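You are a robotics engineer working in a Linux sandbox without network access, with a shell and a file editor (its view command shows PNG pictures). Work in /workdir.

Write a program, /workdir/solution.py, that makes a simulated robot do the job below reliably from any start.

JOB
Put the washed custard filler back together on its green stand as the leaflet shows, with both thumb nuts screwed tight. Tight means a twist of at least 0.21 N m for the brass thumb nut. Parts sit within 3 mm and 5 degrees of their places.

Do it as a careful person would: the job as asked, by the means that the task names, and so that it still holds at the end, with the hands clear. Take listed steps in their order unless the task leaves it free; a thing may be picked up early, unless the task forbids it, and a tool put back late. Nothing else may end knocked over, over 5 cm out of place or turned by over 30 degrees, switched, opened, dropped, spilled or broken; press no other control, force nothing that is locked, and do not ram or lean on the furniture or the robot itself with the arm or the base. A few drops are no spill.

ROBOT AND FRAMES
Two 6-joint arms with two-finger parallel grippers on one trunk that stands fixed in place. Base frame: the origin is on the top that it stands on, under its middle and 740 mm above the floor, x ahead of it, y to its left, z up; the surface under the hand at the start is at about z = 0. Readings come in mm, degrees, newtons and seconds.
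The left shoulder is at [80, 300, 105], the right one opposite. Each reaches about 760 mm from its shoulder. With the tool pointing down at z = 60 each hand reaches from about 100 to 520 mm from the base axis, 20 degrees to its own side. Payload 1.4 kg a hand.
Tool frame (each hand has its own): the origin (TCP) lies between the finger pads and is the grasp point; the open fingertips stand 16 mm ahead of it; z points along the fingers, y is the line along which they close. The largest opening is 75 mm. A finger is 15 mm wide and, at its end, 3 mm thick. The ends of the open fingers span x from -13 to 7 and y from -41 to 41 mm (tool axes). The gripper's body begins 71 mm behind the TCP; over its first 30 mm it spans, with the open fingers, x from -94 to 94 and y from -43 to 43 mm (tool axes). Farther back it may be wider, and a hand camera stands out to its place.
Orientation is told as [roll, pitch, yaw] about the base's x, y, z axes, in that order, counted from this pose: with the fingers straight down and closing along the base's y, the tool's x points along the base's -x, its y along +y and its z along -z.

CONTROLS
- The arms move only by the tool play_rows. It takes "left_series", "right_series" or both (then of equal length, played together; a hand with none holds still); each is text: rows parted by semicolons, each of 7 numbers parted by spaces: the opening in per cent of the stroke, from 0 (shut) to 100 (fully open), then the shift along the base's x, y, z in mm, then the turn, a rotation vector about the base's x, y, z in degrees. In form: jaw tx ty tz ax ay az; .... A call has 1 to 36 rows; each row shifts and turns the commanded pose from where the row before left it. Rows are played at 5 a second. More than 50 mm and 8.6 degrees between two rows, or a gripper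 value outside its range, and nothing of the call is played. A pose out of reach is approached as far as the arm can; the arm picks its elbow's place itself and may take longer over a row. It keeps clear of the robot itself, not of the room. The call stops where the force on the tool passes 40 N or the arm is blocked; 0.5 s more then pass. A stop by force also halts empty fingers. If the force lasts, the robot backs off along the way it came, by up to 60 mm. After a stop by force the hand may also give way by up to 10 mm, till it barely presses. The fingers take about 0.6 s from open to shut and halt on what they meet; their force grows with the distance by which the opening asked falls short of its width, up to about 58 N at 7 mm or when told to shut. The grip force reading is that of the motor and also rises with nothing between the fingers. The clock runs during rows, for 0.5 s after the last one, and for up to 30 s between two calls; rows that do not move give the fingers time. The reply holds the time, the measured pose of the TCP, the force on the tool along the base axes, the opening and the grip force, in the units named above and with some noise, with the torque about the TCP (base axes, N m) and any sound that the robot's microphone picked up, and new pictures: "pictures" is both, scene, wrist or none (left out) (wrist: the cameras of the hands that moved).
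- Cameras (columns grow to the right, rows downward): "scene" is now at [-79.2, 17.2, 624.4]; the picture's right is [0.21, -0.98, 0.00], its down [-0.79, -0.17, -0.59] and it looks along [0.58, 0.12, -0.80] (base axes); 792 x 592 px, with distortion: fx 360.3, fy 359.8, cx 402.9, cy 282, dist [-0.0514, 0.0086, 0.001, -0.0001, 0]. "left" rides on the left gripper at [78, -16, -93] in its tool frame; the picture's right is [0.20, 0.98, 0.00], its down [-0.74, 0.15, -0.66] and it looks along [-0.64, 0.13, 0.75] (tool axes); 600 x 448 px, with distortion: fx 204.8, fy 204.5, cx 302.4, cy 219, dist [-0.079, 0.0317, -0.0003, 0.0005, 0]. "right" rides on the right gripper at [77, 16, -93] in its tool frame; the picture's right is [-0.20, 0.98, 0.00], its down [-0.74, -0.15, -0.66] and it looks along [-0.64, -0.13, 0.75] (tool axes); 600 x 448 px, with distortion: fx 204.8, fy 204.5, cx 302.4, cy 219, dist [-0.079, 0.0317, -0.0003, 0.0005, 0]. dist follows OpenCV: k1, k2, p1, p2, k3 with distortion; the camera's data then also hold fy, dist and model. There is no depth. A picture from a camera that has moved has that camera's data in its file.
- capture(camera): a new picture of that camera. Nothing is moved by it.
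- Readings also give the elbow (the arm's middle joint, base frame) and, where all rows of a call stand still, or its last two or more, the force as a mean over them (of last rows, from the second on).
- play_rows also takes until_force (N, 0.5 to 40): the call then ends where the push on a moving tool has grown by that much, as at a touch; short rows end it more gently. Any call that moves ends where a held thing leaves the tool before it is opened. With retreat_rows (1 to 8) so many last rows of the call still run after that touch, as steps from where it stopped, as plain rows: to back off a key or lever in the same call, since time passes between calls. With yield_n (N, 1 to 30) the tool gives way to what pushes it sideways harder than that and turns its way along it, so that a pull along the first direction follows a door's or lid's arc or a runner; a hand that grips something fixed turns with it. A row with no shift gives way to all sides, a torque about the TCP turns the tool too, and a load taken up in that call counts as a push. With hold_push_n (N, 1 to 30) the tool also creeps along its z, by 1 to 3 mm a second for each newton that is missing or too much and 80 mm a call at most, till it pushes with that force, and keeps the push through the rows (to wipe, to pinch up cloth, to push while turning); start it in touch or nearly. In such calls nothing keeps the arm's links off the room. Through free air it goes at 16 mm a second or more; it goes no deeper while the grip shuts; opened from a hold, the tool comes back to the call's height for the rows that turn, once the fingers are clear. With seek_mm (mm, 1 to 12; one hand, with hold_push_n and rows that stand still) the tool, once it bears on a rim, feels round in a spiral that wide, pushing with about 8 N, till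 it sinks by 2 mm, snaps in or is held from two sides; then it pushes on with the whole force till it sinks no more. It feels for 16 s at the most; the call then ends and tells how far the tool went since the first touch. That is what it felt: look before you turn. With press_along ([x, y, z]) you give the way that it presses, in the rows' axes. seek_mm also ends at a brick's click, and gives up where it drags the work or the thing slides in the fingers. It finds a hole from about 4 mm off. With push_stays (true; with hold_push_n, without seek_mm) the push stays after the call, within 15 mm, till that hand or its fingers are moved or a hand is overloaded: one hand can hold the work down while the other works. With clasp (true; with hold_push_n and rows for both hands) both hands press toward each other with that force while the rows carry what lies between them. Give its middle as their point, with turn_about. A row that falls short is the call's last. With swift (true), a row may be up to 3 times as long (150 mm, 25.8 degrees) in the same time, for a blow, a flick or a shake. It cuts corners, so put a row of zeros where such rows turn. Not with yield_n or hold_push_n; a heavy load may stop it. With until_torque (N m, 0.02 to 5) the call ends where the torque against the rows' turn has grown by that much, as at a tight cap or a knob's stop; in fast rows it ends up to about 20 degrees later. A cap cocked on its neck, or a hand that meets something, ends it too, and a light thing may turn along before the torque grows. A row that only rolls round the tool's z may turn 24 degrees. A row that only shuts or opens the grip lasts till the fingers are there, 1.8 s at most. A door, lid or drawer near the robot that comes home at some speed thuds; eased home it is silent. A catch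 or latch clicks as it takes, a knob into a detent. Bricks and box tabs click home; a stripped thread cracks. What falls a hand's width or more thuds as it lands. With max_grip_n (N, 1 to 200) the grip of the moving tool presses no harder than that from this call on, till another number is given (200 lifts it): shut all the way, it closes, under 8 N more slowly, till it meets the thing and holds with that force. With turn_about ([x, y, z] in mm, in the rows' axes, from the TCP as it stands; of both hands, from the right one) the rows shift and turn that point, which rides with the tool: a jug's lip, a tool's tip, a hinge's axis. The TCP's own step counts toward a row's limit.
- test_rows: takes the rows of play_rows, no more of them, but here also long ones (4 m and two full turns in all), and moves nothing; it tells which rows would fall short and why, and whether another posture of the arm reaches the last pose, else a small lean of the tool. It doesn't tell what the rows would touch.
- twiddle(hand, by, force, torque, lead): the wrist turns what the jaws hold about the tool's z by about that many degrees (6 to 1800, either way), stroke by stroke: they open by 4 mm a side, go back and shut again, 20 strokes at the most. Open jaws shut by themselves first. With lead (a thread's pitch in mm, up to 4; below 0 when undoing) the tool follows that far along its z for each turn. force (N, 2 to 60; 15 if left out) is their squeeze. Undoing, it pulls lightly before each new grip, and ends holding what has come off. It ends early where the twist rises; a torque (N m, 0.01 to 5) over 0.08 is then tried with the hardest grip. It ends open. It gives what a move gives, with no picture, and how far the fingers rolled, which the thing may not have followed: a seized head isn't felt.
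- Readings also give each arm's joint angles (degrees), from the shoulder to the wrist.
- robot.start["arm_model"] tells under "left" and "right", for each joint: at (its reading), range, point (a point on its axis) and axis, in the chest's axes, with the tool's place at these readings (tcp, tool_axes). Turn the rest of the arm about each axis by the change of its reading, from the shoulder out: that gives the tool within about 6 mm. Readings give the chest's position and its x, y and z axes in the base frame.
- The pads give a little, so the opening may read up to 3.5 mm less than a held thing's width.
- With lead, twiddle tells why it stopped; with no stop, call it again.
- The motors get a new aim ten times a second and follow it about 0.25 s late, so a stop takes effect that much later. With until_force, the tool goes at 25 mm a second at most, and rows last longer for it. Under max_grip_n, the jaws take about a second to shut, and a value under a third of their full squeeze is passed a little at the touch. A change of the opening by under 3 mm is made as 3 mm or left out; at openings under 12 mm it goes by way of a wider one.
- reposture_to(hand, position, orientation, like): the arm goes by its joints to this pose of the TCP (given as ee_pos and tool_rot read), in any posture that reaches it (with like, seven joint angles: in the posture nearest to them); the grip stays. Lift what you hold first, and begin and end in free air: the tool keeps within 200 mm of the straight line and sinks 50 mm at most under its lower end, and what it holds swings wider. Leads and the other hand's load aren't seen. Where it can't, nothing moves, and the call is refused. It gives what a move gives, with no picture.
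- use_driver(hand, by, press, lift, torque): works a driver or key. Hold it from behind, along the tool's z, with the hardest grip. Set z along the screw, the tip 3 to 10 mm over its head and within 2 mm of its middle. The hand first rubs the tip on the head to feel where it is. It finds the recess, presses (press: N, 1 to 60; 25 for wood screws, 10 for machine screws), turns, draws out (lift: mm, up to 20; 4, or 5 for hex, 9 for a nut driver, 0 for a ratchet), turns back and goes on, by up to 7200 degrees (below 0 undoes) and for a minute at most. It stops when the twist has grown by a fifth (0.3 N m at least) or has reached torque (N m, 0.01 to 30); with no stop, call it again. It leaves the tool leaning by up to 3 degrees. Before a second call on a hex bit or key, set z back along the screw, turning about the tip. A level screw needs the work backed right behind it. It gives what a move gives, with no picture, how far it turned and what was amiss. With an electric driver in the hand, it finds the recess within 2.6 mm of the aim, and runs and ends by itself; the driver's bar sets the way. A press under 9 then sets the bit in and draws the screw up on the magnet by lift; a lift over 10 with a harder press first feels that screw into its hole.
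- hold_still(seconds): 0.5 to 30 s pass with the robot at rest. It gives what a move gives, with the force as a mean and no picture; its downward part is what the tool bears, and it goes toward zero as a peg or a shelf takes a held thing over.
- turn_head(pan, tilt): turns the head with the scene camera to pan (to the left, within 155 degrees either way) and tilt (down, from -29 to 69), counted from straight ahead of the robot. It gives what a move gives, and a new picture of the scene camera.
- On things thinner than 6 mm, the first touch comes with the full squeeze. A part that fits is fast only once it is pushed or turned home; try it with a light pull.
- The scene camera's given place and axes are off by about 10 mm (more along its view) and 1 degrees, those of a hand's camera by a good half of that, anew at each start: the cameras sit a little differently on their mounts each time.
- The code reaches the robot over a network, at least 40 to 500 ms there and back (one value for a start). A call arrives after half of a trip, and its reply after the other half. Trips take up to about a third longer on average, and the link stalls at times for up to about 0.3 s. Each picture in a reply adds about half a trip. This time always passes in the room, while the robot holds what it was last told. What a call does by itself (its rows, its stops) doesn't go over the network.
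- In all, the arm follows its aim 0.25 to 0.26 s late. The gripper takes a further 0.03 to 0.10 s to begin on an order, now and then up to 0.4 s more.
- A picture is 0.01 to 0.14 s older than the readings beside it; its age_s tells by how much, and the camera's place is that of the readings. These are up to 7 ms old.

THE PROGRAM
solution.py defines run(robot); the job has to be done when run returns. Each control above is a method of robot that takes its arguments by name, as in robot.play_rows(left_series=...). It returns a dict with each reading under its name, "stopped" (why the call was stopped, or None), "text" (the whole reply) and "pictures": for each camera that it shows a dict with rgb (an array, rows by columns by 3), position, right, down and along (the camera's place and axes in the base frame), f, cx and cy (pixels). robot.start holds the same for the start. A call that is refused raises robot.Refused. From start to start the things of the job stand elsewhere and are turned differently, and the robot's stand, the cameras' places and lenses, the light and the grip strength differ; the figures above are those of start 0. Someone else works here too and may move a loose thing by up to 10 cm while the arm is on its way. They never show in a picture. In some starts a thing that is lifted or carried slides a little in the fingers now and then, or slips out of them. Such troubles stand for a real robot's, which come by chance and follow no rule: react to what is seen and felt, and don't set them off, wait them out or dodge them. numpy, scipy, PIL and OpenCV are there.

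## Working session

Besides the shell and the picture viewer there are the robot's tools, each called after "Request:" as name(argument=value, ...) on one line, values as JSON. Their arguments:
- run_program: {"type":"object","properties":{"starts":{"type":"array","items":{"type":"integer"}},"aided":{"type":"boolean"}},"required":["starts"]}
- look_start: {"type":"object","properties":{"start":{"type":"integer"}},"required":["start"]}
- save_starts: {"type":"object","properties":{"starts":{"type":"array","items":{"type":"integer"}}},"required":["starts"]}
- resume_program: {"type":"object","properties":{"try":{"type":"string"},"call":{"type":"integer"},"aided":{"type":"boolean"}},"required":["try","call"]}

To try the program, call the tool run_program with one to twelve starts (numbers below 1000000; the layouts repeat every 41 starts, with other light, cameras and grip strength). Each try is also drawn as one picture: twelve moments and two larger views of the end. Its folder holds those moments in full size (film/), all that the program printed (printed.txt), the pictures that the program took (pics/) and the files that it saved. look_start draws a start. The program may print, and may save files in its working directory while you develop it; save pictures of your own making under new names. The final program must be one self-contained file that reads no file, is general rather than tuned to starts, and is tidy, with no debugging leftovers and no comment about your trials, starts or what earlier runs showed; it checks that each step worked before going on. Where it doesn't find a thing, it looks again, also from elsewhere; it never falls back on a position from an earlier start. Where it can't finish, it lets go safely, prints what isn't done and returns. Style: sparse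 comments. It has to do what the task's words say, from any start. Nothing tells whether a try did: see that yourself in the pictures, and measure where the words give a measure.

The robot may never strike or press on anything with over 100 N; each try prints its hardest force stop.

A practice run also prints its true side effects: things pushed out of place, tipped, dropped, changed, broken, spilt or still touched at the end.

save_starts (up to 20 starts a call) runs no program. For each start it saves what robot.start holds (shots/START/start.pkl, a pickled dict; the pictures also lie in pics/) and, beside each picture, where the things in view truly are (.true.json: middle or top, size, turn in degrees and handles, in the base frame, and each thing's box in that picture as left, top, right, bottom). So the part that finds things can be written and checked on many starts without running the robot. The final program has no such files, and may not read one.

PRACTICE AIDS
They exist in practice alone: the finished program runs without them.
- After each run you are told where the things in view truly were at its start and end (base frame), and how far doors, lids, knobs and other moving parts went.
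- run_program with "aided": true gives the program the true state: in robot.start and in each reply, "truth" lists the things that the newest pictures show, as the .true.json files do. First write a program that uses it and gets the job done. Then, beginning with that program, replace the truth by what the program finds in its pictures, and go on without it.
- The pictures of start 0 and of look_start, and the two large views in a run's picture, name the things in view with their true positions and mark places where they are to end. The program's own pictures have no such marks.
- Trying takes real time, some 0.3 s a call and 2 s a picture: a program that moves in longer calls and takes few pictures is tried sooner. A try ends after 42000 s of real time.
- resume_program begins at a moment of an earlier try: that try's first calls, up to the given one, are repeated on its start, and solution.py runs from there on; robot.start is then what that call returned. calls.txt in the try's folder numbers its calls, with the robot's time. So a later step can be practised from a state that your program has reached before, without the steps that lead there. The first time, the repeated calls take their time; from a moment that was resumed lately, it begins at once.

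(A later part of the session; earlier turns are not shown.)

```bash
cd /workdir && cat src/p4_rig.py
```

```text
# ---------------------------------------------------------------- calibration

class Calibration:
    """Kalman filter over each arm's joint offsets, their drift, backlash, camera mount and base, over the
    scene camera's mount, and over the stand's pose."""

    SCENE, STAND = slice(60, 66), slice(66, 72)
    DRIFT = np.array([.04, .12, .12, .12, .06, .06])

    def __init__(self):
        arm = [1.2, 1.2, 1.2, 3, 3, 3, *self.DRIFT, .06, .03, .03, .03, .04, .04,
               5, 3.5, 5.5, .5, .5, .5, 8, 8, 5, .8, .8, .1]
        self.P = spread(*arm, *arm, 10, 10, 15, 1.2, 1.2, 1.2, 40, 40, .1, .03, .03, 8)
        self.x = np.zeros(72)
        for side in SIDES.values():
            self.x[self.block(side, 2)] = .2, .06, .06, .06, .1, .1
        self.origin = pose()

    @staticmethod
    def block(side, k):
        start = 15 * (1 - side) + 6 * k
        return slice(start, start + 6)

    def error(self, side, pull, x=None):
        fixed, drift, backlash = ((self.x if x is None else x)[self.block(side, k)] for k in range(3))
        return fixed + drift - backlash * pull

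    def mount(self, side, x=None):
        return nudge(MOUNTS[side], (self.x if x is None else x)[self.block(side, 3)])

    def base(self, side, x=None):
        foot = pose([60, 300 * side, 0])
        return nudge(foot, (self.x if x is None else x)[self.block(side, 4)]) @ inverse(foot)

    def stand(self, x=None):
        return nudge(self.origin, (self.x if x is None else x)[self.STAND])

    def moved(self, side, degrees):
        keep, block = np.exp(-degrees / 60), self.block(side, 1)
        self.x[block] *= keep
        self.P[block] *= keep
        self.P[:, block] *= keep
        self.P[block, block] += spread(*self.DRIFT) * (1 - keep ** 2)

    def loosen(self, shift, spin):
        self.P[self.STAND, self.STAND] += spread(shift, shift, 0, 0, 0, spin)

    def linearise(self, model, x):
        M = model(x)
        return M, np.transpose([offset(model(x + .01 * e), M) / .01 for e in np.eye(len(x))])

    def measure(self, view, shape, eye, thing, least=.45):
        """Fits the shape, whose pose is thing(x), in a view from eye(x), and learns from it."""
        view.pose = eye(self.x)

        def model(x):
            return view.pose @ inverse(eye(x)) @ thing(x)

        expected, H = self.linearise(model, self.x)
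        floor = spread(.1, .1, .1, .04, .04, .04)
        cov = H @ self.P @ H.T + floor
        wide = np.trace(cov[:3, :3]) > 3 ** 2
        for effort in (1, 3) if wide else (0, 1):
            M = search([view], shape, expected, cov * (1.5 if wide else 9), 900 * effort, 6) if effort else expected
            M, known = fit([view], shape, M, expected, 9 * cov, (4, 3, 2, 2) if effort else (3, 2, 2))
            edge, _, share = quality([view], shape, M)
            miss = offset(M, expected)
            if edge > least and share > .12 and miss @ np.linalg.solve(9 * cov, miss) < 12:
                break
        else:
            return False
        noise = np.linalg.inv(known + np.linalg.inv(9 * cov)) + floor
        x = self.x
        for _ in range(3 if wide else 1):
            predicted, H = self.linearise(model, x) if x is not self.x else (expected, H)
            gain = self.P @ H.T @ np.linalg.inv(H @ self.P @ H.T + noise)
            x = self.x + gain @ (offset(M, predicted) + H @ (x - self.x))
        self.x, self.P = x, self.P - gain @ H @ self.P
        self.P = (self.P + self.P.T) / 2
        view.pose = eye(self.x)
        return True


# ---------------------------------------------------------------- arms

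WEIGHTS = {'plate': 1.5, 'gasket': .5, 'bar': .6}


class Trouble(Exception):
    pass


def row(opening, step):
    return ' '.join(f'{v:.2f}' for v in (opening / .75, *step))


class Arm:
    """Moves in joint space and feeds forward the sag and friction of each joint."""

    SLACK = np.array([.35, 1.05, 1.25, .9, .65, .85])
    STIFFNESS = np.array([1.4, 1.4, 1.4, .17, .17, .087])
    # Degrees without load, and per N m of the arm's own weight.
    SAG = np.array([[0, .06, 0, .13, 0, 0], [0, .04, 0, .59, .38, 0]])
    FRICTION = np.array([[.35, .42, .27, .58, .73, .74], [0, .09, .09, 0, .49, 0]])
    CENTRES = (0, 0, 130), (120, 0, 55), (0, 0, -30), (-44, 0, -110)

    def __init__(self, robot, name, calibration):
        self.robot, self.name, self.side, self.calibration = robot, name, SIDES[name], calibration
        self.jaw, self.held, self.grip, self.taken = 75., None, None, None
        self.trim, self.ways = np.zeros((3, 6)), np.zeros(6, int)
        self.verdicts, self.snags = {}, 0
        self.read(robot.start)
        self.anchor()

    def anchor(self, asked=None, short=None):
        """After a stop the robot aims at where the tool is; after a row that fell short by so many
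        millimetres and degrees, at a pose that much nearer to it than the one asked."""
        self.sent = forward(self.side, self.q)
        if short:
            d = offset(self.sent, asked).reshape(2, 3)
            self.sent = nudge(asked, (d.T * np.minimum(1, np.float64(short) / (length(d) + 1e-6))).T.ravel())
        self.aim, self.unsure = joints(self.side, self.sent, True), 1.5

    def read(self, reply):
        self.reply = reply
        R = Rotation.from_euler('xyz', reply[self.name + '_tool_rot'], degrees=True).as_matrix()
        self.q = joints(self.side, pose(reply[self.name + '_ee_pos'], R @ FLIP), True)
        self.opening = reply[self.name + '_opening']
        self.force = np.array(reply[self.name + '_ft_force'])
        self.moment = np.array(reply[self.name + '_moment'])

    def pull(self):
        return (self.aim - self.q) / self.SLACK

    def angles(self):
        return self.q + self.calibration.error(self.side, self.pull())

    def tool(self):
        return self.reach(self.angles())

    def reach(self, q):
        return self.calibration.base(self.side) @ forward(self.side, q)

    def solve(self, M):
        return joints(self.side, inverse(self.calibration.base(self.side)) @ M)

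    def limits(self):
        shift = self.calibration.error(self.side, 0)
        return Q_MIN + shift, Q_MAX + shift

    def room(self, q):
        low, high = self.limits()
        return np.nan_to_num(np.minimum(q - low, high - q).min(-1), nan=-90)

    def stretched(self, M):
        """Whether the arm is so straight at these tool poses that its errors are not the usual ones."""
        q = self.solve(M)
        return ~(abs(joints(self.side, M) - q).max(-1) < 8) | (q[..., 2] < 30)

    def within(self, q):
        low, high = self.limits()
        return q.clip(low + 2, high - 2)

    def outward(self, X):
        d = (X - [60, 300 * self.side, 0]) * [1, 1, 0]
        return d / length(d)[..., None]

    def leaned(self, tools, angles, pivot, rolled):
        """Tool poses leaned outward about a point of the tool; if rolled, only along the line of the grip."""
        R = tools[:, :3, :3]
        point = tools[:, :3, 3] + R @ pivot
        way = self.outward(point)
        if rolled:
            way = R[:, :, 1] * np.sign((R[:, :, 1] * way).sum(1))[:, None]
        tools = tools.copy()
        tools[:, :3, :3] = turn(np.cross(way, UP) * np.reshape(angles, (-1, 1))) @ R
        tools[:, :3, 3] = point - tools[:, :3, :3] @ pivot
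        return tools

    def eased(self, M, most, pivot=PAD, rolled=False):
        """M, leaned as little as it takes to be in reach."""
        angles = np.arange(0, most + .1, .5)
        tools = self.leaned(np.tile(M, (len(angles), 1, 1)), angles, pivot, rolled)
        return tools[self.room(self.solve(tools)).clip(None, 2).argmax()]

    def span(self):
        return self.opening if self.held else self.jaw

    def hand(self, M, opening):
        return [(fingers(round(opening)), M), (PALM, M), (camera(self.side), M)]

    def bodies(self, q=None, opening=None):
        *frames, M = self.calibration.base(self.side) @ links(self.side, self.angles() if q is None else q)
        return self.hand(M, self.opening if opening is None else opening) + list(zip(LINKS, frames))

    def play(self, aims=(), still=0, jaw=None, picture=False, **options):
        """Sends joint aims as rows, whose shifts count in tenths of a millimetre; tells whether they all ran.
        A new opening of the jaws is reached first."""
        start, ran, stride = self.q, True, 2 if options.get('swift') else 1
        rows, self.jaw = ([], self.jaw) if jaw is None else ([self.aim] * 2, jaw)
        aims = np.clip([self.aim, *aims], Q_MIN, Q_MAX)
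        if not np.isfinite(aims).all():
            raise Trouble('a move is out of reach')
        for before, aim in zip(aims, aims[1:]):
            d = offset(forward(self.side, aim), forward(self.side, before)) / stride
            rows.extend(np.linspace(before, aim, int(max(length(d[:3]) / 44, length(d[3:]) / 7.8)) + 2)[1:])
        rows += [aims[-1]] * still
        while rows and ran:
            series, asked = [], [self.sent]
            for aim in rows[:36]:
                d = offset(forward(self.side, aim), asked[-1])
                d = np.r_[d[:3].round(1), d[3:].round(2)]
                series.append(row(self.jaw, d))
                asked.append(nudge(asked[-1], d))
            rows = rows[36:]
            self.read(self.robot.play_rows(**{self.name + '_series': ';'.join(series)}, **options,
                                           pictures='wrist' if picture and not rows else 'none'))
            self.aim, self.sent = aim, asked[-1]
            notes = [str(note) for key, note in self.reply.items() if 'out of reach' in key]
            short = re.search(r'row (\d+):.*? by ([\d.]+) mm and ([\d.]+)', ' '.join(notes))
            ran = not self.reply['stopped'] and not notes
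            if short and not self.reply['stopped']:
                self.anchor(asked[int(short[1])], short.groups()[1:])
            elif not ran:
                self.anchor()
        self.calibration.moved(self.side, abs(self.q - start).max())
        return ran

    def allowed(self, path, first=0, poses=()):
        """Whether the robot's guard would let the joints follow a path, from that step of it on, and the tool
        then stand at these poses. It goes by the fingers as they are now."""
        aims = [*self.aims(path), *(self.solve(M) - self.calibration.error(self.side, 0) for M in poses)]
        if not np.isfinite(aims).all():
            return False
        stops = [self.sent, *(forward(self.side, aim) for aim in np.clip(aims, Q_MIN, Q_MAX))]
        series = ';'.join(row(self.jaw, offset(b, a)) for a, b in zip(stops, stops[1:]))
        short = re.search(r'fall short: row ([\d, ]+)', self.robot.test_rows(**{self.name + '_series': series})['text'])
        return not short or int(short[1].split(',')[-1]) <= first

    def guarded(self):
        return 'would meet' in self.reply.get('text', '')

    def lag(self, q):
        """Sag and friction of each joint in a posture."""
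        heights = [sum(map(apply, links(self.side, q + .01 * e), self.CENTRES))[2] for e in np.eye(7, 6)]
        torque = .981 * np.degrees(np.subtract(heights[:6], heights[6]))
        return self.SAG[0] + self.SAG[1] * torque, self.FRICTION[0] + self.FRICTION[1] * abs(torque)

    def aims(self, path, push=0.):
        """Aims that make the joints follow a path of true angles."""
        path = np.asarray(path)
        steps = np.diff(np.vstack([self.angles(), path]), axis=0)
        ways = np.sign(steps).astype(int) * (abs(steps) > .012)
        for k in range(1, len(ways)):
            ways[k] = np.where(ways[k], ways[k], ways[k - 1])
        sag, friction = np.swapaxes([self.lag(q) for q in path], 0, 1)
        lead = sag + friction * ways + self.trim[ways, range(6)]
        lead += [self.bend(*step) for step in zip(path, np.broadcast_to(push, len(path)))]
        self.ways = ways[-1]
        return path - self.calibration.error(self.side, lead / self.SLACK) + lead

    def bend(self, q, push=0.):
        """How far the aims must lead to carry the load and push down with so many newtons."""
        point, lift = PAD, -push
        if self.held:
            point, lift = apply(self.grip, self.held.shape.centre), lift + WEIGHTS.get(self.held.kind, 0)
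        if not lift:
            return np.zeros(6)
        heights = [apply(forward(self.side, q + .01 * e), point)[2] for e in np.eye(7, 6)]
        return np.degrees(np.subtract(heights[:6], heights[6])) * lift / 10 / self.STIFFNESS

    def follow(self, path, still=1, **options):
        """Follows a path through free air; tells whether the arm got to its end. What it misses by
        corrects the pose that the robot is believed to aim at."""
        if not self.play(self.aims(path), still, **options):
            return False
        miss = offset(forward(self.side, self.angles()), forward(self.side, np.clip(path[-1], *self.limits())))
        if length(miss[:3]) > 16 + 6 * self.unsure:
            self.unsure += 1.5
            return False
        gain = self.unsure / (self.unsure + .8)
        sent = nudge(self.sent, gain * miss)
        if self.room(path[-1]) > 1.5 and np.isfinite(joints(self.side, sent)).all():
            self.sent, self.aim, self.unsure = sent, joints(self.side, sent), (1 - gain) * self.unsure + .003
        return True

    def straight(self, A, B, step):
        d = offset(B, A)
        n = int(max(length(d[:3]), 3 * length(d[3:])) / step) + 1
        path = self.solve(np.array([nudge(A, d * k) for k in np.linspace(0, 1, n + 1)[1:]]))
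        if self.room(path).min() < min(self.room(self.angles()), -3):
            raise Trouble('a straight move is out of reach')
        return path

    def swing(self, stops):
        """A path through joint-space stops that starts and ends gently."""
        stops = np.array(stops)
        cost = [max(*abs(b - a) / 6, length(offset(forward(self.side, b), forward(self.side, a))[:3]) / 32, 1e-3)
                for a, b in zip(stops, stops[1:])]
        along = np.r_[0, np.cumsum(cost)]
        t = np.linspace(0, 1, int(1.3 * along[-1]) + 4)[1:]
        t = (.35 * t + .65 * t * t * (3 - 2 * t)) * along[-1]
        return np.transpose([np.interp(t, along, column) for column in stops.T])

    def run_up(self, M):
        """Joint angles from which every joint comes onto M the way that it goes on downwards."""
        goal = self.solve(M)
        down = self.solve(shifted(M, -5 * UP)) - goal
        down /= max(1, abs(down).max() / 2.5)
        return goal - np.where(abs(down) > .05, np.sign(down), 1) * np.maximum(abs(down), .7), goal

    def approach(self, M):
        start, goal = self.run_up(M)
        if not self.room(goal) > -3:
            raise Trouble('a place is out of reach')
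        back = np.linspace(self.angles(), start, int(abs(start - self.angles()).max() / 1.5) + 3)[1:]
        return [*back, *np.linspace(start, goal, 6)]

    def settle(self, M, tolerance, tries=3, picture=False):
        """Brings the pads to M, coming from above, and trims the aims till they land near enough."""
        for _ in range(tries):
            path = self.approach(M)
            if not (self.follow(path, picture=picture) or self.guarded() and self.follow(path[-2:], picture=picture)):
                raise Trouble(f'the {self.name} hand has met something')
            self.trim[self.ways, range(6)] += .5 / (self.unsure + .8) * (path[-1] - self.angles()).clip(-1, 1)
            miss = apply(self.tool(), PAD) - apply(M, PAD)
            if length(miss[:2]) < tolerance and abs(miss[2]) < 1 + tolerance:
                break
        self.suspect(M, 3)

    def suspect(self, M, usual):
        """Landing unusually far from M hints that the guard has changed the robot's aim without a word."""
        self.unsure += max(length(offset(self.tool(), M)[:3]) - usual, 0) / 4

    def set_jaw(self, opening, force=200):
        for _ in range(2):
            if self.play(still=1 if opening else 3, jaw=opening, max_grip_n=force):
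                break

    def picture(self):
        if self.name not in self.reply.get('pictures', {}):
            self.play(still=1, picture=True)
        return self.reply['pictures'][self.name]

    def eye(self):
        """The camera's present pose as a function of the calibration."""
        q, pull, known = self.q, self.pull(), self.calibration
        side = self.side
        return lambda x: known.base(side, x) @ forward(side, q + known.error(side, pull, x)) @ known.mount(side, x)

    def relax(self):
        """Takes back the part of the aim that presses on something."""
        sag, friction = self.lag(self.q)
        rest = self.q + sag + self.bend(self.q)
        rest += np.clip(self.aim - rest, -friction / 2, friction / 2)
        self.play(np.linspace(self.aim, rest, int(abs(rest - self.aim).max()) + 2)[1:])

    def shift(self, M, step=1.5, still=1, **options):
        """Moves straight to M where something may be touched on the way."""
        return self.play(self.aims(self.straight(self.tool(), M, step)), still, **options)
```

```bash
cd /workdir && cat src/p6_plan.py
```

```text
# ---------------------------------------------------------------- planning

PARK = np.array([0., -42., 90., 42., 90., 0.])
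# Width in the fingers, how low they reach on it, their squeeze, how far off its guides still catch it, and
# the height of its foot where it meets them, where it is let go and where it sits.
Fit = namedtuple('Fit', 'width reach squeeze catch entry release seat')
FITS = {
    'gasket': Fit(52, -3, 30, 1.2, STUD_TOP, 85, SHELF),
    'nozzle': Fit(32, 37.5, 25, 4, 84, 73, 48),
    'valve': Fit(18, 24.5, 25, 3.5, 99, 88, 77.3),
    'barrel': Fit(43, 38, 22, 3, 99, 84, 84),
    'plate': Fit(52, -4, 200, 1.2, STUD_TOP, BARREL_TOP, BARREL_TOP),
    'nut': Fit(28, 3.5, 30, 2, STUD_TOP, 159.5, 159.5),
    'piston': Fit(16, 53, 40, 2.3, 152, 118.6, 118.6),
    'bar': Fit(28, 2.5, 50, 2.3, 205.6, 188.1, 188.1),
}
Plan = namedtuple('Plan', 'cost arm grasp opening')
PITCH, THREAD_END = 1.25, 140
TILTS = (10, 17, 24, 31, 38, 45, 53)
LEAN = 8
# How far parts may be tipped when they are put down, and the tilts that some of them then sink to.
SET_DOWN = {'nozzle': (78, 0, 112, 180), 'valve': (84, 112, 180), 'barrel': (0, 90), 'nut': (0, 90, 104, 180),
            'piston': (0, 80, 112), 'bar': (0, 42, 90)}
SINKS = {('nozzle', 112): 78, ('valve', 112): 84, ('nut', 104): 90, ('bar', 42): 0}
# Room left to the robot's own body: what its guard always accepts, and the least that it may.
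ROOMY, SNUG = 20, -3
PLAY = 5
BACK = pose([0, 0, -42])
SHUT = 3


def parked(arm):
    return abs(arm.angles() - PARK).max() < 8


def facing(yaw, tilt, roll=0):
    return about(2, yaw) @ about(1, -tilt) @ about(0, roll) @ FLIP


def tip_depth(R):
    """How far the finger ends reach below the pads' middle."""
    return -min((R @ ([x, 0, z] - PAD))[2] for z, xs, _ in FINGER[:3] for x in xs)


def holding(kind, yaw, tilt, along=0):
    """The tool's pose in a part's own frame."""
    R = facing(yaw, tilt)
    return pose([0, along, FITS[kind].reach + min(tip_depth(R), 11.5)] - R @ PAD, R)


def sideways(tool):
    """Whether one finger is under the other, so that the hand has to back out before it can rise."""
    return abs(tool[..., 2, 1]) > .5


def width(kind, grip):
    """The width between the pads of a part whose pose in the tool's frame is grip."""
    shape = SHAPES[kind]
    if abs(grip[1, 2]) > .7:
        return shape.high[2]
    z = np.clip(apply(inverse(grip), PAD)[2], 0, shape.high[2])
    return 2 * max((max(r0, r1) for r0, z0, r1, z1, _ in shape.cones if z0 - 6 < z < z1 + 6), default=shape.high[0])


def gape(part, tool, guard):
    spare = 9 if part.cornered else 12 if guard == SNUG else 18
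    return min(width(part.kind, inverse(tool) @ part.pose) + spare, 75)


class Planner:
    def __init__(self, world, arm, skip=(), other_at=None, guard=ROOMY):
        self.world, self.arm, self.guard = world, arm, guard
        self.closest = 1 if any(part.cornered for part in skip) else 4
        bodies = world.obstacles(arm, skip, other_at, guard)
        self.obstacles, self.for_load = Obstacles(bodies), Obstacles([body[:2] for body in bodies])
        tall = [body for body in bodies if body[0].high[2] > PEDESTAL.high[2] or body[1][2, 3] > 60]
        self.for_upper = Obstacles(tall)

    def gap(self, q, opening, enough=25., fingers_up=0., load=True):
        arm = self.arm
        tips, *rest, upper, fore, wrist = arm.bodies(q, opening)
        hand = [(tips[0], shifted(tips[1], fingers_up * UP)), *rest, wrist]
        least = self.for_upper.gap([upper], self.obstacles.gap([*hand, fore], enough), False)
        if load and arm.held:
            hand.append((arm.held.shape, tips[1] @ arm.grip))
            least = self.for_load.gap(hand[-1:], least)
        return Obstacles([(*upper, self.guard - 6)]).gap(hand, least, False)

    def passable(self, stops, margin, ends):
        arm = self.arm
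        path = np.vstack([np.linspace(a, b, int(abs(b - a).max() / 2.5) + 2)[1:] for a, b in zip(stops, stops[1:])])
        tools = np.array([forward(arm.side, q) for q in (stops[0], *path)])
        if length(wrist_point(arm.side, tools)[:, :2]).min() < 25:
            return False
        along = np.cumsum(length(np.diff(tools[:, :3, 3], axis=0)))
        need = np.minimum(margin, np.minimum(ends[0] + .2 * along, ends[1] + .2 * (along[-1] - along)) - 2)
        return all(self.gap(path[k], arm.span(), need[k] + 1) >= need[k] for k in RNG.permutation(len(path)))

    def route(self, goal, margin=25.):
        arm = self.arm
        start = arm.angles()
        ends = [self.gap(q, arm.span(), margin) for q in (start, goal)]
        options = [[start, goal]]
        for k in range(240):
            raised = np.zeros((2, 6))
            raised[:, 1:4] = RNG.uniform([-45, -35, -20], [5, 30, 15], (2, 3)) * (k + 12) / 150
            raised[:, 4:] = RNG.normal(0, k / 12, (2, 2))
            between = np.array([RNG.uniform(0, .15), RNG.uniform(.85, 1)] if k % 3 else [RNG.uniform(.1, .9)])
            vias = start + np.outer(between, goal - start) + raised[:len(between)]
            options.append([start, *arm.within(vias), goal])
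        options.sort(key=lambda stops: length(np.diff(stops, axis=0) * [1, 1, 1, .6, .5, .3]).sum())
        for allowed in (margin, margin / 2, 6):
            for stops in options:
                if self.passable(stops, allowed, ends) and (self.guard == ROOMY or arm.allowed(
                        np.vstack([np.linspace(a, b, 11)[1:] for a, b in zip(stops, stops[1:])]))):
                    return stops
        raise Trouble(f'no free way for the {arm.name} arm')

    def vantage(self, points, earlier=(), margin=35., distances=(150, 360), of=None):
        """A posture from which the hand's camera sees most of the points, unlike the earlier ones."""
        arm, world = self.arm, self.world
        middle, mount = points.mean(0), world.calibration.mount(arm.side)
        outward, tools = heading(arm.outward(middle)), []
        for yaw, tilt, roll, x, y, far in RNG.uniform((-100, -35, -45, -.6, -.8, distances[0]),
                                                      (100, 50, 45, .6, -.2, distances[1]), (3000, 6)):
            R, ray = facing(outward + yaw, tilt, roll), np.array([x, y, 1])
            tools.append(pose(middle - R @ apply(mount, far * ray / length(ray)), R))
        tools = np.array(tools)
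        qs = arm.solve(tools)
        usable = (arm.room(qs) > 4) & (tools[:, 2, 3] > 125) & ~arm.stretched(tools)
        view, ranked = View(world.robot.start['pictures'][arm.name], pose()), []
        around = world.bodies([of]) if of else [body for body in world.bodies(stand=False) if body[0].high[2] > 100]
        for M, q in zip(tools[usable][:200], qs[usable]):
            view.pose, view.bodies = M @ mount, arm.hand(M, arm.opening)[:2] + around
            novelty = min([length((q - other) * [1.5, 1.5, 1.5, 1.5, 1, .6]) for other in earlier] + [90])
            score = view.shows(points).mean() + novelty / 200 - length(view.pose[:3, 3] - middle) / 800
            ranked.append((score, tuple(q)))
        for _, q in sorted(ranked, reverse=True):
            if self.gap(np.array(q), arm.opening, margin + 1) > margin:
                return np.array(q)
        raise Trouble(f'the {arm.name} hand has nowhere to look from')

    def strain(self, tools, rise, kind=None):
        """How awkward each tool pose is, with room to rise from it; inf where out of reach."""
        arm, raised = self.arm, lifted(tools, rise)
        q = arm.solve(tools)
        low, high = arm.room(q), arm.room(arm.solve(raised))
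        leaning = arm.room(arm.solve(arm.leaned(raised, LEAN, PAD, kind in STRIPS)))
        cost = (14 - np.minimum(low, high)).clip(0, 30) + abs(q[:, 4] - 90) / 5 + abs(q[:, 5]) / 20
        cost += 20 * arm.stretched(tools)
        return np.where((low > 2) & (np.maximum(high, leaning) > 2), cost + 12 * (high < 2), np.inf)

    def crowding(self, M, opening, rise, kind=None):
        """How tight it is round the hand on its way up from M; inf where it would touch."""
        least = 16.
        for z in np.linspace(0, rise, int(rise / 25) + 2):
            q = self.arm.solve(self.arm.eased(shifted(M, z * UP), LEAN, PAD, kind in STRIPS))
            least = self.gap(q, opening, least, 7., False)
            if not least >= self.closest:
                return np.inf
        return 120 * (1 / least - 1 / 16)

    def admitted(self, M, opening):
        """Whether the robot's guard lets the hand down onto M, with some play."""
        arm = self.arm
        if self.guard == ROOMY and M[0, 3] > 160:
            return True
        key = (*M.round(1).ravel(), opening, *map(parked, self.world.arms))
        if key not in arm.verdicts:
            if not arm.held and abs(arm.opening - opening) > 3 and self.gap(arm.angles(), opening, 4) > 3:
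                arm.set_jaw(opening)
            way = [q for z in (40, 30, 20, 10, 0) for q in arm.run_up(arm.eased(shifted(M, z * UP), 2 * LEAN))]
            around = [shifted(M, d) for d in box((-PLAY, PLAY), (-PLAY, PLAY), (0, 15))]
            path = np.array([*np.linspace(arm.angles(), way[0], 6)[1:], *way])
            arm.verdicts[key] = np.isfinite(path).all() and arm.allowed(path, 5, around)
        return arm.verdicts[key]

    def best(self, tools, opening, rise, kind=None, extra=0.):
        """Cost and index of the best of these tool poses."""
        costs, found = self.strain(tools, rise, kind) + extra, (np.inf, None)
        for k in np.argsort(costs):
            if costs[k] >= found[0] - 2:
                break
            cost = costs[k] + self.crowding(tools[k], opening, rise, kind)
            if cost < found[0] and self.admitted(tools[k], opening):
                found = cost, k
        return found

    def clumsiness(self, tools, rise, kind, awkward):
        """What it costs that the arm reaches far, or sees a strip only edge-on, where the part meets its
        guides; inf where that makes it too unsteady, unless an awkward pose has to do."""
        arm, raised = self.arm, lifted(tools, rise - 10)
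        raised = arm.leaned(raised, (2 - arm.room(arm.solve(raised))).clip(0, LEAN), PAD, kind in STRIPS)
        straight = np.nan_to_num(62 - arm.solve(raised)[:, 2]).clip(0) * (kind in STRIPS)
        unsteady = arm.stretched(raised) | (straight > 17) | (abs(tools[:, 2, 1]) > .9) & (kind in STRIPS)
        trapped = sideways(tools) & (arm.room(arm.solve(tools @ BACK)) < 4)
        return np.where(trapped | unsteady & (not awkward), np.inf, straight + 40 * unsteady)

    def setting(self, kind, grip, places, rise, awkward=True):
        """Cost and index of the best of these poses for a part that is held so."""
        tools = places @ inverse(grip)
        return self.best(tools, width(kind, grip) + 12, rise, kind, self.clumsiness(tools, rise, kind, awkward))


@lru_cache(maxsize=None)
def strip_holds(kind):
    shape, holds = SHAPES[kind], []
    offsets = {'gasket': (12, 30, 48, 66), 'plate': (12, 28, 44), 'bar': (15, 30, 44, 58)}[kind]
    for tilt, along, yaw, roll in product((-38, -35, -31, -24, -17, 0, 28, 35, *TILTS),
                                          (0, *offsets, *np.negative(offsets)), (-90, 90), (0, -90, 90)):
        M = pose(shape.centre, about(1, roll)) @ pose(-shape.centre) @ holding(kind, yaw, tilt, along)
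        hand = [(PALM, M), (camera(1), M), (camera(-1), M)]
        if (kind == 'bar' or not roll) and Obstacles([(shape, pose())]).gap(hand, 7, False) > 6:
            holds.append((abs(tilt) + abs(along) / (2 if kind == 'plate' else 5), M))
    return holds


@lru_cache(maxsize=4)
def pinches(kind, axes, seed):
    """Rough holds, anywhere along a part with these axes or on both its ends, that are good enough to move it."""
    shape, holds, axis = SHAPES[kind], [], 1 if kind in STRIPS else 2
    body, ends = Obstacles([(shape, pose())]), np.diag(shape.high - shape.centre - 5)
    ranges = (0, -45, -35, -1, -6, 0, -4), (360, 55, 35, 1, 6, 0, 1)
    for yaw, tilt, roll, along, *off in np.random.default_rng(seed).uniform(*ranges, (2500, 7)):
        R = np.reshape(axes, (3, 3)).T @ facing(yaw, tilt, roll)
        askew = np.degrees(np.arcsin(min(abs(R[axis, 1]), 1)))
        if askew > 78 and shape.high[axis] < 65:
            askew, along = 100 - askew, 0
        if askew < (6 if kind in STRIPS else 24):
            M = pose(shape.centre + along * ends[axis] - R @ (PAD - off), R)
            hand = fingers(round(width(kind, inverse(M))) + 9), PALM, camera(1), camera(-1)
            if body.gap([(piece, M) for piece in hand], 1, False) > 0:
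                cost = askew + abs(roll) / 2 + abs(tilt) / 4 + 3 * length(off) + abs(along) * shape.radius / 4
                holds.append((cost, [M]))
    return holds


def grasps(part):
    """Families of tool poses on a part, each with a cost; one family holds it the same way."""
    kind, M = part.kind, part.pose
    if part.cornered:
        families = pinches(kind, tuple(M[:3, :3].ravel()), len(part.failed))
    elif kind in STRIPS:
        families = [(cost, [hold]) for cost, hold in strip_holds(kind)]
    elif abs(M[2, 2]) > .9:
        end = pose() if M[2, 2] > 0 else pose((part.shape.high[2] + FITS[kind].reach - 1.5) * UP, FLIP)
        families = [(abs(tilt) + 15 * (tilt < 10), [end @ holding(kind, yaw, tilt) for yaw in range(0, 360, 15)])
                    for tilt in (-38, -31, -22, -12, 0, *TILTS)]
    else:
        families = [(abs(tilt), [holding(kind, heading(M[2, :2]) + yaw, tilt) for yaw in (0, -15, 15, 180, 165, 195)])
                    for tilt in range(-130, 131, 10)]
    for cost, holds in families:
        tools = M @ np.array(holds)
        half = width(kind, inverse(holds[0])) / 2
        aside = abs(tools[:, 2, 1]) * (half + (6 if part.cornered else 12))
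        sunk = (aside + [1.2 + tip_depth(T[:3, :3]) - apply(T, PAD)[2] for T in tools]).clip(0)
        tools[:, 2, 3] += sunk
        usable = (sunk < (7 if part.cornered else 10)) & (tools[:, 2, 2] < -.5)
        if part.cornered and kind not in STRIPS:
            usable &= part.shape.gap(apply(inverse(M) @ tools[0], PAD + box([0], (3 - half, half - 3), [0]))).max() < 1
        for failed in part.failed:
            usable &= abs(tools - failed)[:, :3, :3].max((1, 2)) > .2
        if usable.any():
            yield cost, tools[usable]


def settings(kind, seat):
    """The poses in which a part sits equally well."""
    return np.array([seat @ pose(R=about(2, yaw)) for yaw in range(0, 360, 180 if kind in STRIPS else 15)])


def plan_move(world, part, places, rise, arms=None, skip=()):
    """The best way to take the part so that it can be brought to one of the places."""
    kind, families, found = part.kind, list(grasps(part)), Plan(np.inf, None, None, None)
    for guard, arm in product((ROOMY, SNUG), arms or world.arms):
        taker, setter = (Planner(world, arm, [part, *skip], PARK, room) for room in (guard, ROOMY))
        options = []
        for cost, tools in families:
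            cost += 80 * (guard == SNUG)
            if cost < found.cost:
                bound = cost + taker.strain(tools, 40, kind).min()
                if bound < found.cost:
                    ends = places @ inverse(part.pose) @ tools[0]
                    bound += (setter.strain(ends, rise, kind) + setter.clumsiness(ends, rise, kind, part.awkward)).min()
                    options.append((bound, cost, tools))
        for bound, cost, tools in sorted(options, key=lambda option: option[0]):
            if bound >= found.cost - 2:
                break
            opening = gape(part, tools[0], guard)
            pick, k = taker.best(tools, opening, 40, kind)
            if k is not None:
                cost += pick + setter.setting(kind, inverse(tools[k]) @ part.pose, places, rise, part.awkward)[0]
                if cost < found.cost:
                    found = Plan(cost, arm, tools[k], opening)
    return found


def rests(world, part):
    """Free places to put a part down, the handiest first; each is a set of like poses."""
    kind, shape = part.kind, part.shape
    things = Obstacles([(MAST, pose()), *(body for body in world.bodies([part]) if body[0] is not RAILS)])
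    tilts = [tilt for tilt in SET_DOWN.get(kind, [0]) if part.arm or abs(tilt - lean(part.pose)) < 85]
    if kind == 'bar' and lean(part.pose) > 30 and not part.arm:
        tilts = SET_DOWN[kind][1:]
    elif part.cornered:
        tilts = sorted(tilts, key=lambda tilt: abs(tilt - lean(part.pose)))[:1]
    if kind in STRIPS and 'rails' in world.fixtures and 0 in tilts:
        for yaw, y, x in product((0, -20, 20), (0, -20, 20), (-90, -50, 0, 50)):
            M = world.fixtures['rails'][1] @ pose([x, y, RAILS.high[2]], about(2, yaw))
            if things.gap([(shape, M)], 21, False) > 20:
                yield settings(kind, M)
    things, spots = Obstacles([(MAST, pose()), *world.bodies([part])]), []
    for x, y in product(range(150, 520, 25), range(-300, int(world.bound) - 80, 25)):
        room = min(things.room([x, y, 10]), 90)
        if room > 50:
            spots.append((length([x - 280, y]) / 6 - room, x, y))
    taken = []
    for _, x, y in sorted(spots):
        if len(taken) < 8 and all(length([x - a, y - b]) > 70 for a, b in taken):
            taken.append((x, y))
    for tilt, (x, y) in product(tilts, taken):
        for yaw in range(0, 360, 30) if tilt % 180 or kind in STRIPS else [0]:
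            M = pose([x, y, 0], about(2, yaw)) @ lying(kind, tilt)
            if things.gap([(shape, M)], 21, False) > 20:
                yield settings(kind, M)


def settled(kind, M):
    """Where a part comes to rest when it is put down at M."""
    tilt = SINKS.get((kind, round(lean(M))))
    if tilt is None:
        return M
    return pose([*apply(M, SHAPES[kind].centre)[:2], 0], about(2, heading(M[:3, 2]))) @ lying(kind, tilt)


def onward(world, part, stops, places, rise):
    """Whether the part could be brought to one of the places if it were put down at these stops."""
    state = part.pose, part.arm, part.failed
    part.pose, part.arm, part.failed = settled(part.kind, stops[0]), None, []
    cost = plan_move(world, part, places, rise).cost
    part.pose, part.arm, part.failed = state
    return cost < np.inf


def neighbours(world, part):
    """The loose parts near this one that could be moved out of its way, the nearest first."""
    near = Obstacles([(part.shape, part.pose)])
    gaps = {other: near.gap([(other.shape, other.pose)], 70, False) for other in world.parts
            if other.loose() and other.kind in FITS and other is not part}
    return sorted((other for other in gaps if gaps[other] < 70 and movable(world, other)), key=gaps.get)


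def movable(world, part, skip=()):
    planners = [Planner(world, arm, [part, *skip], PARK, SNUG) for arm in world.arms]
    return any(planner.best(tools, gape(part, tools[0], SNUG), 40, part.kind)[0] < np.inf
               for planner in planners for _, tools in grasps(part))


def escapes(world, part):
    """The shifts along the table that take a part into more open space, the best first."""
    things, shifts = Obstacles([(MAST, pose()), world.wall(), *world.bodies([part])]), []

    def gap(shift):
        return things.gap([(part.shape, shifted(part.pose, shift))], 0, False)

    def openness(shift):
        X = part.middle() + shift
        return min(things.room(X), 70) - length(shift) / 10 + min(X[0], 0)

    for yaw in range(0, 360, 10):
        way = np.outer(range(0, 130, 10), about(2, yaw)[0])
        shifts.append(max(takewhile(lambda shift: gap(shift) > gap(way[0]) - 2, way), key=openness))
    return sorted((shift for shift in shifts if openness(shift) > openness(0 * shift) + 8), key=openness)[::-1]


def pokes(part, way):
    """Poses of the shut fingers right behind a part that is to be pushed this way, each with a cost."""
    body, middle, across = Obstacles([(part.shape, part.pose)]), part.middle(), np.cross(UP, way)
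    X = (apply(part.pose, part.shape.surface()) - middle) @ np.transpose([way, across, UP])
    low, high = X.min(0) + [0, 6, 3], X.max(0) - [0, 6, 3]
    ranges = (0, -45, -35, 4, *low[1:]), (360, 55, 35, 14, *np.maximum(low, high)[1:])
    for yaw, tilt, roll, back, aside, z in RNG.uniform(*ranges, (800, 6)):
        R, met = facing(yaw, tilt, roll), X[(X[:, 2] > z) & (abs(X[:, 1] - aside) < 5)]
        if len(met):
            M = pose(middle + (met[:, 0].min() - back) * way + aside * across - R[:, 2] * 16, R)
            M[2, 3] += middle[2] + z + tip_depth(R) - apply(M, PAD)[2]
            hand = [(piece, shifted(M, up * UP)) for up in (0, 12, 24) for piece in (fingers(SHUT), PALM)]
            if body.gap(hand, 2, False) > 1:
                yield 3 * abs(aside) + 2 * (z - low[2]) + 20 * abs(R[:, 1] @ across), M


def plan_push(world, part):
    """For a part that cannot be grasped, where the fingers go down behind it and the shift that pushes it."""
    found = Plan(np.inf, None, None, None), None
    for rank, shift in enumerate(escapes(world, part)):
        options = list(pokes(part, shift / length(shift))) if 30 + 4 * rank < found[0].cost else []
        for arm in world.arms * bool(options):
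            planner, (costs, tools) = Planner(world, arm, [part], PARK, SNUG), map(np.array, zip(*options))
            stages = np.array([[shifted(M, share * shift) for share in (.2, .4, .7, 1)] for M in tools])
            costs += 4 * rank + planner.strain(stages[:, -1], 40)
            for k in np.flatnonzero(costs < found[0].cost):
                costs[k] += max(planner.crowding(M, SHUT, 0) for M in stages[k])
            cost, k = planner.best(tools, SHUT, 40, extra=np.where(costs < found[0].cost, costs, np.inf))
            if cost < found[0].cost:
                found = Plan(cost, arm, tools[k], SHUT), shift
    return found


def plan_strokes(world, arm, nut, seat):
    """Sweep, tilt and starting yaw of the widest clockwise stroke that the arm can give a nut on this seat.
    Sweeps are whole facets of the knurl, so that a new grip does not turn the nut."""
    planner, found = Planner(world, arm, [nut], PARK), (0, 0, 0)
    for tilt in TILTS[:6]:
        tools = np.array([seat @ holding('nut', yaw, tilt) for yaw in range(0, -360, -5)])
        low, high = arm.solve(tools), arm.solve(lifted(tools, 8))
        ok = (np.minimum(arm.room(low), arm.room(high)) > 4) & ~arm.stretched(lifted(tools, 20))
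        ok &= planner.strain(tools, 30) < np.inf
        ok[ok] = [planner.gap(q, FITS['nut'].width + 14, 8, 7., False) > 7 for q in low[ok]]
        run = best = 0
        for k, free in enumerate(np.tile(ok, 2)):
            run = (run + 5) * free
            if run > best:
                best, middle = run, run / 2 - 2.5 - 5 * k
        sweep = min((best - 5) // 30 * 30, 120)
        if sweep > found[0]:
            found = sweep, tilt, middle + sweep / 2
    return found
```

```bash
cd /workdir && grep -l "forearm on" runs/*/log.txt; cat src/p1_geo.py | sed -n 60,129p; grep -n "LINKS\|MAST\|PEDESTAL\|PALM" src/p2_shapes.py src/p5_world.py; sed -n '/^LINKS/,/^$/p' src/p2_shapes.py; cat pl.py; ls runs/091_start2054/pics | sed -n 150,200p
```

```text
runs/055_start36/log.txt
runs/062_start157/log.txt
runs/091_start2054/log.txt
    return pose(M[:3, 3] + d, M[:3, :3])


def lifted(poses, height):
    return poses + pose(height * UP) - pose()


def heading(v):
    return np.degrees(np.arctan2(v[1], v[0]))


def lean(M):
    return np.degrees(np.arccos(np.clip(M[2, 2], -1, 1)))


def length(v):
    return np.linalg.norm(v, axis=-1)


def spread(*sigmas):
    return np.diag(np.square(np.array(sigmas, float)))


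# ---------------------------------------------------------------- kinematics

SIDES = {'left': 1, 'right': -1}
FLIP = np.diag([-1., 1., -1.])
TCP = np.array([-44, 0, -166.3])
FOREARM = np.array([245., 0., 60.])
Q_MIN = np.array([-144., -84., 22., -84., 6., -114.7])
Q_MAX = np.array([169., 114., 171., 84.8, 174., 114.7])


def links(side, q):
    """Poses of upper arm, forearm, wrist and tool."""
    R = about(2, -side * q[0])
    upper = pose([60, 300 * side, 105] + 20 * R[:, 0], R @ about(1, q[1]))
    fore = pose(apply(upper, 264 * UP), R @ about(1, q[1] + q[2] - 90))
    wrist = pose(apply(fore, FOREARM), R @ about(1, q[1] + q[2] + q[3] - 180))
    R = wrist[:3, :3] @ about(0, side * (q[4] - 90)) @ about(2, side * q[5])
    return upper, fore, wrist, pose(apply(wrist, -74 * UP) + R @ TCP, R @ FLIP)


def forward(side, q):
    return links(side, q)[3]


def wrist_point(side, M):
    """Where the last two joint axes meet, from the top of the arm's base."""
    return M[..., :3, 3] - M[..., :3, :3] @ FLIP @ TCP - [60, 300 * side, 105]


def joints(side, M, nearest=False):
    """Joint angles for tool poses (..., 4, 4); beyond the arm's length they are NaN, or the nearest."""
    R, w = M[..., :3, :3] @ FLIP, wrist_point(side, M)
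    swing = np.arctan2(w[..., 1], w[..., 0])
    c, s = np.cos(swing)[..., None], np.sin(swing)[..., None]
    outward, across = c * R[..., 0, :] + s * R[..., 1, :], c * R[..., 1, :] - s * R[..., 0, :]
    pitch = np.arctan2(outward[..., 2], R[..., 2, 2])
    x = np.hypot(w[..., 0], w[..., 1]) - 20 + 74 * np.sin(pitch)
    z = w[..., 2] + 74 * np.cos(pitch)
    fore = length(FOREARM)
    k = (x * x + z * z - 264 ** 2 - fore ** 2) / (2 * 264 * fore)
    bend = np.arccos(np.where(abs(k) < 1, k, np.sign(k) if nearest else np.nan))
    shoulder = np.arctan2(x, z) - np.arctan2(fore * np.sin(bend), 264 + fore * np.cos(bend))
    elbow = bend + np.arctan2(FOREARM[2], FOREARM[0])
    return np.degrees(np.stack([
        -side * swing, shoulder, elbow, pitch + np.pi - shoulder - elbow,
        np.pi / 2 - side * np.arcsin(np.clip(across[..., 2], -1, 1)),
        side * np.arctan2(across[..., 0], across[..., 1])], -1))
src/p2_shapes.py:182:PALM = Shape(hulls=[box((-94, 8), (-43, 43), (-90, -66)),
src/p2_shapes.py:184:LINKS = [Shape(hulls=[box((-34, 34), (-36, 36), (-30, 230)), box((-42, 42), (-48, 48), (190, 305))], step=22),
src/p2_shapes.py:187:PEDESTAL = Shape([(44, 0, 44, 60, 0), (52, 60, 52, 135, 0)], [box((-38, 38), (-102, 102), (0, 12))])
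src/p2_shapes.py:190:MAST = Shape([(46, 0, 46, 25, 0)], [np.vstack([box((-25, 25), (-25, 25), [0]), box((-130, -60), (-30, 30), [560])])])
src/p5_world.py:122:        feet = [(shape, pose([60, 300 * side, 0])) for shape in (PEDESTAL, FOOT) for side in SIDES.values()]
src/p5_world.py:129:        things = [(shape, M, guard * (shape in (PEDESTAL, FOOT))) for shape, M in self.bodies([arm.held, *skip])]
src/p5_world.py:130:        return [*things, *((*body, guard + 15) for body in other), (MAST, pose(), .7 * guard), self.wall()]
src/p5_world.py:307:            known, middle = Obstacles([(MAST, pose(), 15), *self.bodies(skip)]), part.middle()
LINKS = [Shape(hulls=[box((-34, 34), (-36, 36), (-30, 230)), box((-42, 42), (-48, 48), (190, 305))], step=22),
         Shape(hulls=[box((-35, 75), (-45, 45), (-35, 98)), box((60, 275), (-32, 32), (28, 92))], step=22),
         Shape(hulls=[box((-36, 36), (-36, 36), (-105, 30))], step=16)]
PEDESTAL = Shape([(44, 0, 44, 60, 0), (52, 60, 52, 135, 0)], [box((-38, 38), (-102, 102), (0, 12))])
# The room round an arm's foot that the robot's guard keeps the hand out of.
FOOT = Shape(hulls=[np.vstack([ring(43, z)[::2, :3] + [0, y, 0] for z in (0, 62) for y in (-71, 71)])], clear=True)
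MAST = Shape([(46, 0, 46, 25, 0)], [np.vstack([box((-25, 25), (-25, 25), [0]), box((-130, -60), (-30, 30), [560])])])
RAILS = Shape(hulls=[box((-125, 100), (y - 10, y + 10), (0, 16)) for y in (-38, 38)], colour='beech', edges=[
    line([-125, y, 16], [100, y, 16]) for y in (-48, -28, 28, 48)] + [
    line([x, y - 9, 16], [x, y + 9, 16], 3) for x in (-125, 100) for y in (-38, 38)])
LEAFLET = Shape(
    hulls=[np.vstack([box((0, 190), (-212, 212), [0]), box((152, 162), (-212, 212), [264])])], clear=True,
    edges=[line([x, -208, z], [x, 208, z]) for x, z in ((0, 0), (152, 264))]
    + [line([0, y, 0], [152, y, 264]) for y in (-212, 212)])
WALL = Shape(hulls=[box((-500, 500), (0, 60), (0, 700))])
DOT = Shape(hulls=[box((-1, 1), (-1, 1), (-1, 1))])
from tr import load
import numpy as np,sys
np.set_printoptions(precision=1,suppress=True,linewidth=200)
for p in load(sys.argv[1],'plays.pkl'):
    if int(sys.argv[2])<=p['call']<=int(sys.argv[3]): print(p['call'],p['side'],p['held'],p['q'].round().astype(int),(p['aim']-p['q']),p['force'].round().astype(int),p['foot'][:3,3],p['ok'])
282_left.png
284_left.json
284_left.png
290_left.json
290_left.png
297_left.json
297_left.png
298_left.json
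298_left.png
301_left.json
301_left.png
308_left.json
308_left.png
317_left.json
317_left.png
319_right.json
319_right.png
321_right.json
321_right.png
327_right.json
327_right.png
329_right.json
329_right.png
330_right.json
330_right.png
332_right.json
332_right.png
333_right.json
333_right.png
334_right.json
334_right.png
337_right.json
337_right.png
348_right.json
348_right.png
351_right.json
351_right.png
352_right.json
352_right.png
354_right.json
354_right.png
356_right.json
356_right.png
357_right.json
357_right.png
360_right.json
360_right.png
362_right.json
362_right.png
363_right.json
363_right.png
```

```bash
cd /workdir && sed -n 120,199p src/p2_shapes.py; sed -n 295,330p runs/091_start2054/calls.txt | cut -c1-200; cat pm.py
```

```text
    [c for y in STUDS for c in turned([(9, 8), (9, 66), (4, 66), (4, 167), (3, STUD_TOP)], y)],
    [FOOT, BOARD],
    border(55, 140, 0, 14) + border(55, 140, 8, 14) + border(27, 136, 66) + border(27, 136, SHELF)
    + [ring(11.5, SHELF, y) for y in STATIONS] + [ring(3, STUD_TOP, y) for y in STUDS],
    'green', Shape(hulls=[FOOT]))
STUD_HOLES = [(4.4, y) for y in STUDS]
PISTON_HEAD = [(14, 0), (16, 4), (16, 13), (6, 13), (6, 33.4), (21, 33.4), (21, 42.5)]
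SHAPES = {
    'gasket': strip(26, 136, 4, [(11.9, y) for y in STATIONS] + STUD_HOLES, 'blue'),
    'plate': strip(26, 136, 6, [(16.5, y) for y in STATIONS] + STUD_HOLES, 'steel'),
    'bar': strip(14, 100, 18, [(4.8, y) for y in STATIONS], 'walnut', 8),
    'nozzle': lathe([(6, 0), (11.5, 16), (11.5, 36), (16, 36), (16, 48), (14.3, 51)],
                    [(6, 0), (16, 36), (14.3, 51)], colour='white',
                    marks=[ring(14.3, 51), *[ring(5.9, 51)] * 3, *[ring(3.7, 0)] * 4]),
    'valve': lathe([(2, 0), (3.6, 3.3), (3.6, 21.7), (8.8, 21.7), (8.8, 32.6), (7, 34.8)],
                   [(2, 0), (8.8, 21.7), (8.8, 32.6), (7, 34.8)], colour='red'),
    'barrel': lathe([(21.5, 0), (21.5, 62)], [(21.5, 0), (21.5, 62), (17.8, 62)], colour='amber'),
    'nut': lathe([(8.8, 0), (8.8, 5), (14, 5), (14, 17)], [(8.8, 0), (14, 5), (14, 17)],
                 colour='brass', marks=[ring(4.2, 17), ring(4.2, 17), ring(5, 0)]),
    'piston': lathe(PISTON_HEAD + [(8, 42.5), (8, 69.5), (4.2, 69.5), (4.2, 84), (2.2, 87)],
                    [(14, 0), (16, 13), (21, 33.4), (21, 42.5), (8, 42.5), (8, 69.5)],
                    colour='black', painted=lathe(PISTON_HEAD)),
    'rack': strip(55.5, 100, 46, [], 'beech'),
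}
PLATED_STAND = Shape(STAND.cones, [FOOT, BOARD, box((-26, 26), (-136, 136), (BARREL_TOP, CLAMPED))],
                     [STAND.edges, SHAPES['plate'].edges + np.r_[BARREL_TOP * UP, 0, 0, 0]], 'green', STAND.painted)

# Each row: which finger (0 is the body), then both ends of an edge of the right gripper.
GRIPPER_EDGES = np.array([
    (-1, 8.3, -1.0, 9.7, 8.2, -4.3, -8.7), (-1, 7.7, -5.2, -12.4, 6.7, -23.5, -53.1),
    (-1, -7.7, 0.8, 10.5, -51.1, -2.1, -36.6), (-1, 3.7, -0.1, 15.1, -4.7, -0.1, 14.9),
    (1, 1.5, 0, 14.4, -12.6, 0.1, 4.6), (1, -17.4, 0.2, -1.7, -50.1, 2.5, -36.6),
    (1, 8.3, 2.5, 9.4, 7.9, 6.6, -12.6), (1, 6.9, 8.1, -15.5, 3.6, 27.3, -54.3),
    (1, 6.3, 25.2, -55.8, 6.4, 25.2, -62.3), (-1, 6.6, -22.5, -57, 7.3, -21.7, -70.4),
    (0, -10.2, 4.1, -66.7, -12.2, 27.8, -66.2), (0, -7.2, -41.4, -82.9, -7.2, -41.5, -86.9),
    (0, -8.1, 36, -81.4, -9.8, 36.4, -84.9)])
# Sections of a finger: z, its x range, its thickness.
FINGER = [(15.5, (-6, 6), 2.5), (9, (-10, 8.3), 3), (-11, (-26, 8.3), 7), (-55, (-68, 8), 27), (-72, (-90, 8), 27)]
PAD = np.array([0., 0., 9.])
MOUNTS = {1: pose([76.5, -16.4, -94.4], turn([-34.36, -27.94, 74.7])),
          -1: pose([77.9, 15.8, -94.0], turn([-29.5, -36.23, 96.82]))}


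@lru_cache(maxsize=None)
def fingers(opening):
    sections = [[box(xs, (s * opening / 2, s * (opening / 2 + thick)), [z]) for z, xs, thick in FINGER]
                for s in (-1, 1)]
    return Shape(hulls=[np.vstack(part) for f in sections for part in (f[:3], f[2:])], step=7)


@lru_cache(maxsize=None)
def camera(side):
    body = apply(MOUNTS[side], box((-15, 15), (-15, 15), (-28, 2)))
    return Shape(hulls=[body, np.vstack([body[0::2] / 2 + body.mean(0) / 2, box([-16], (-8, 8), (-150, -100))])])


def gripper_edges(side, opening):
    shift = np.outer(GRIPPER_EDGES[:, 0], [0, opening / 2, 0])
    ends = [(GRIPPER_EDGES[:, k:k + 3] + shift) * [1, -side, 1] for k in (1, 4)]
    return Shape(hulls=[np.vstack(ends)], edges=[line(a, b, 2.5) for a, b in zip(*ends)], clear=True)


PALM = Shape(hulls=[box((-94, 8), (-43, 43), (-90, -66)),
                    np.vstack([ring(30, z)[::3, :3] for z in (-90, -190)]) - [44, 0, 0]], step=10)
LINKS = [Shape(hulls=[box((-34, 34), (-36, 36), (-30, 230)), box((-42, 42), (-48, 48), (190, 305))], step=22),
         Shape(hulls=[box((-35, 75), (-45, 45), (-35, 98)), box((60, 275), (-32, 32), (28, 92))], step=22),
         Shape(hulls=[box((-36, 36), (-36, 36), (-105, 30))], step=16)]
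PEDESTAL = Shape([(44, 0, 44, 60, 0), (52, 60, 52, 135, 0)], [box((-38, 38), (-102, 102), (0, 12))])
# The room round an arm's foot that the robot's guard keeps the hand out of.
FOOT = Shape(hulls=[np.vstack([ring(43, z)[::2, :3] + [0, y, 0] for z in (0, 62) for y in (-71, 71)])], clear=True)
MAST = Shape([(46, 0, 46, 25, 0)], [np.vstack([box((-25, 25), (-25, 25), [0]), box((-130, -60), (-30, 30), [560])])])
RAILS = Shape(hulls=[box((-125, 100), (y - 10, y + 10), (0, 16)) for y in (-38, 38)], colour='beech', edges=[
    line([-125, y, 16], [100, y, 16]) for y in (-48, -28, 28, 48)] + [
    line([x, y - 9, 16], [x, y + 9, 16], 3) for x in (-125, 100) for y in (-38, 38)])
LEAFLET = Shape(
    hulls=[np.vstack([box((0, 190), (-212, 212), [0]), box((152, 162), (-212, 212), [264])])], clear=True,
    edges=[line([x, -208, z], [x, 208, z]) for x, z in ((0, 0), (152, 264))]
    + [line([0, y, 0], [152, y, 264]) for y in (-212, 212)])
WALL = Shape(hulls=[box((-500, 500), (0, 60), (0, 700))])
DOT = Shape(hulls=[box((-1, 1), (-1, 1), (-1, 1))])
295 835.2 s test_rows
296 835.4 s test_rows
297 835.5 s test_rows
298 837.0 s play_rows
299 837.2 s test_rows
300 837.3 s test_rows
301 837.4 s test_rows
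302 837.6 s test_rows
303 837.8 s test_rows
304 844.0 s play_rows
305 846.5 s play_rows
306 849.3 s play_rows
307 852.2 s play_rows
308 853.1 s play_rows
309 856.3 s play_rows
310 858.9 s play_rows
311 861.6 s play_rows
312 864.1 s play_rows
313 866.2 s play_rows
314 867.0 s play_rows
315 870.4 s play_rows
316 872.9 s play_rows
317 875.7 s play_rows
318 878.4 s play_rows
319 880.0 s play_rows
320 880.8 s play_rows
321 884.5 s play_rows
322 886.8 s play_rows
323 889.5 s play_rows
324 892.2 s play_rows
325 894.0 s play_rows
326 896.5 s play_rows
327 898.9 s play_rows
328 901.2 s play_rows
329 909.6 s play_rows
330 911.9 s play_rows
"""pm.py RUN cols call...: montage of raw pictures"""
import cv2,glob,numpy as np,sys
c=int(sys.argv[2]); I=[]
for n in sys.argv[3:]:
    f=sorted(glob.glob('/workdir/runs/%s/pics/%03d_*.png'%(sys.argv[1],int(n))))[0]
    im=cv2.resize(cv2.imread(f),(640,478),interpolation=cv2.INTER_CUBIC); cv2.putText(im,f.split('/')[-1],(5,18),0,.55,(0,255,0),1); I.append(im)
while len(I)%c: I.append(I[0]*0)
cv2.imwrite('/tmp/m.png',np.vstack([np.hstack(I[k:k+c]) for k in range(0,len(I),c)]))
```

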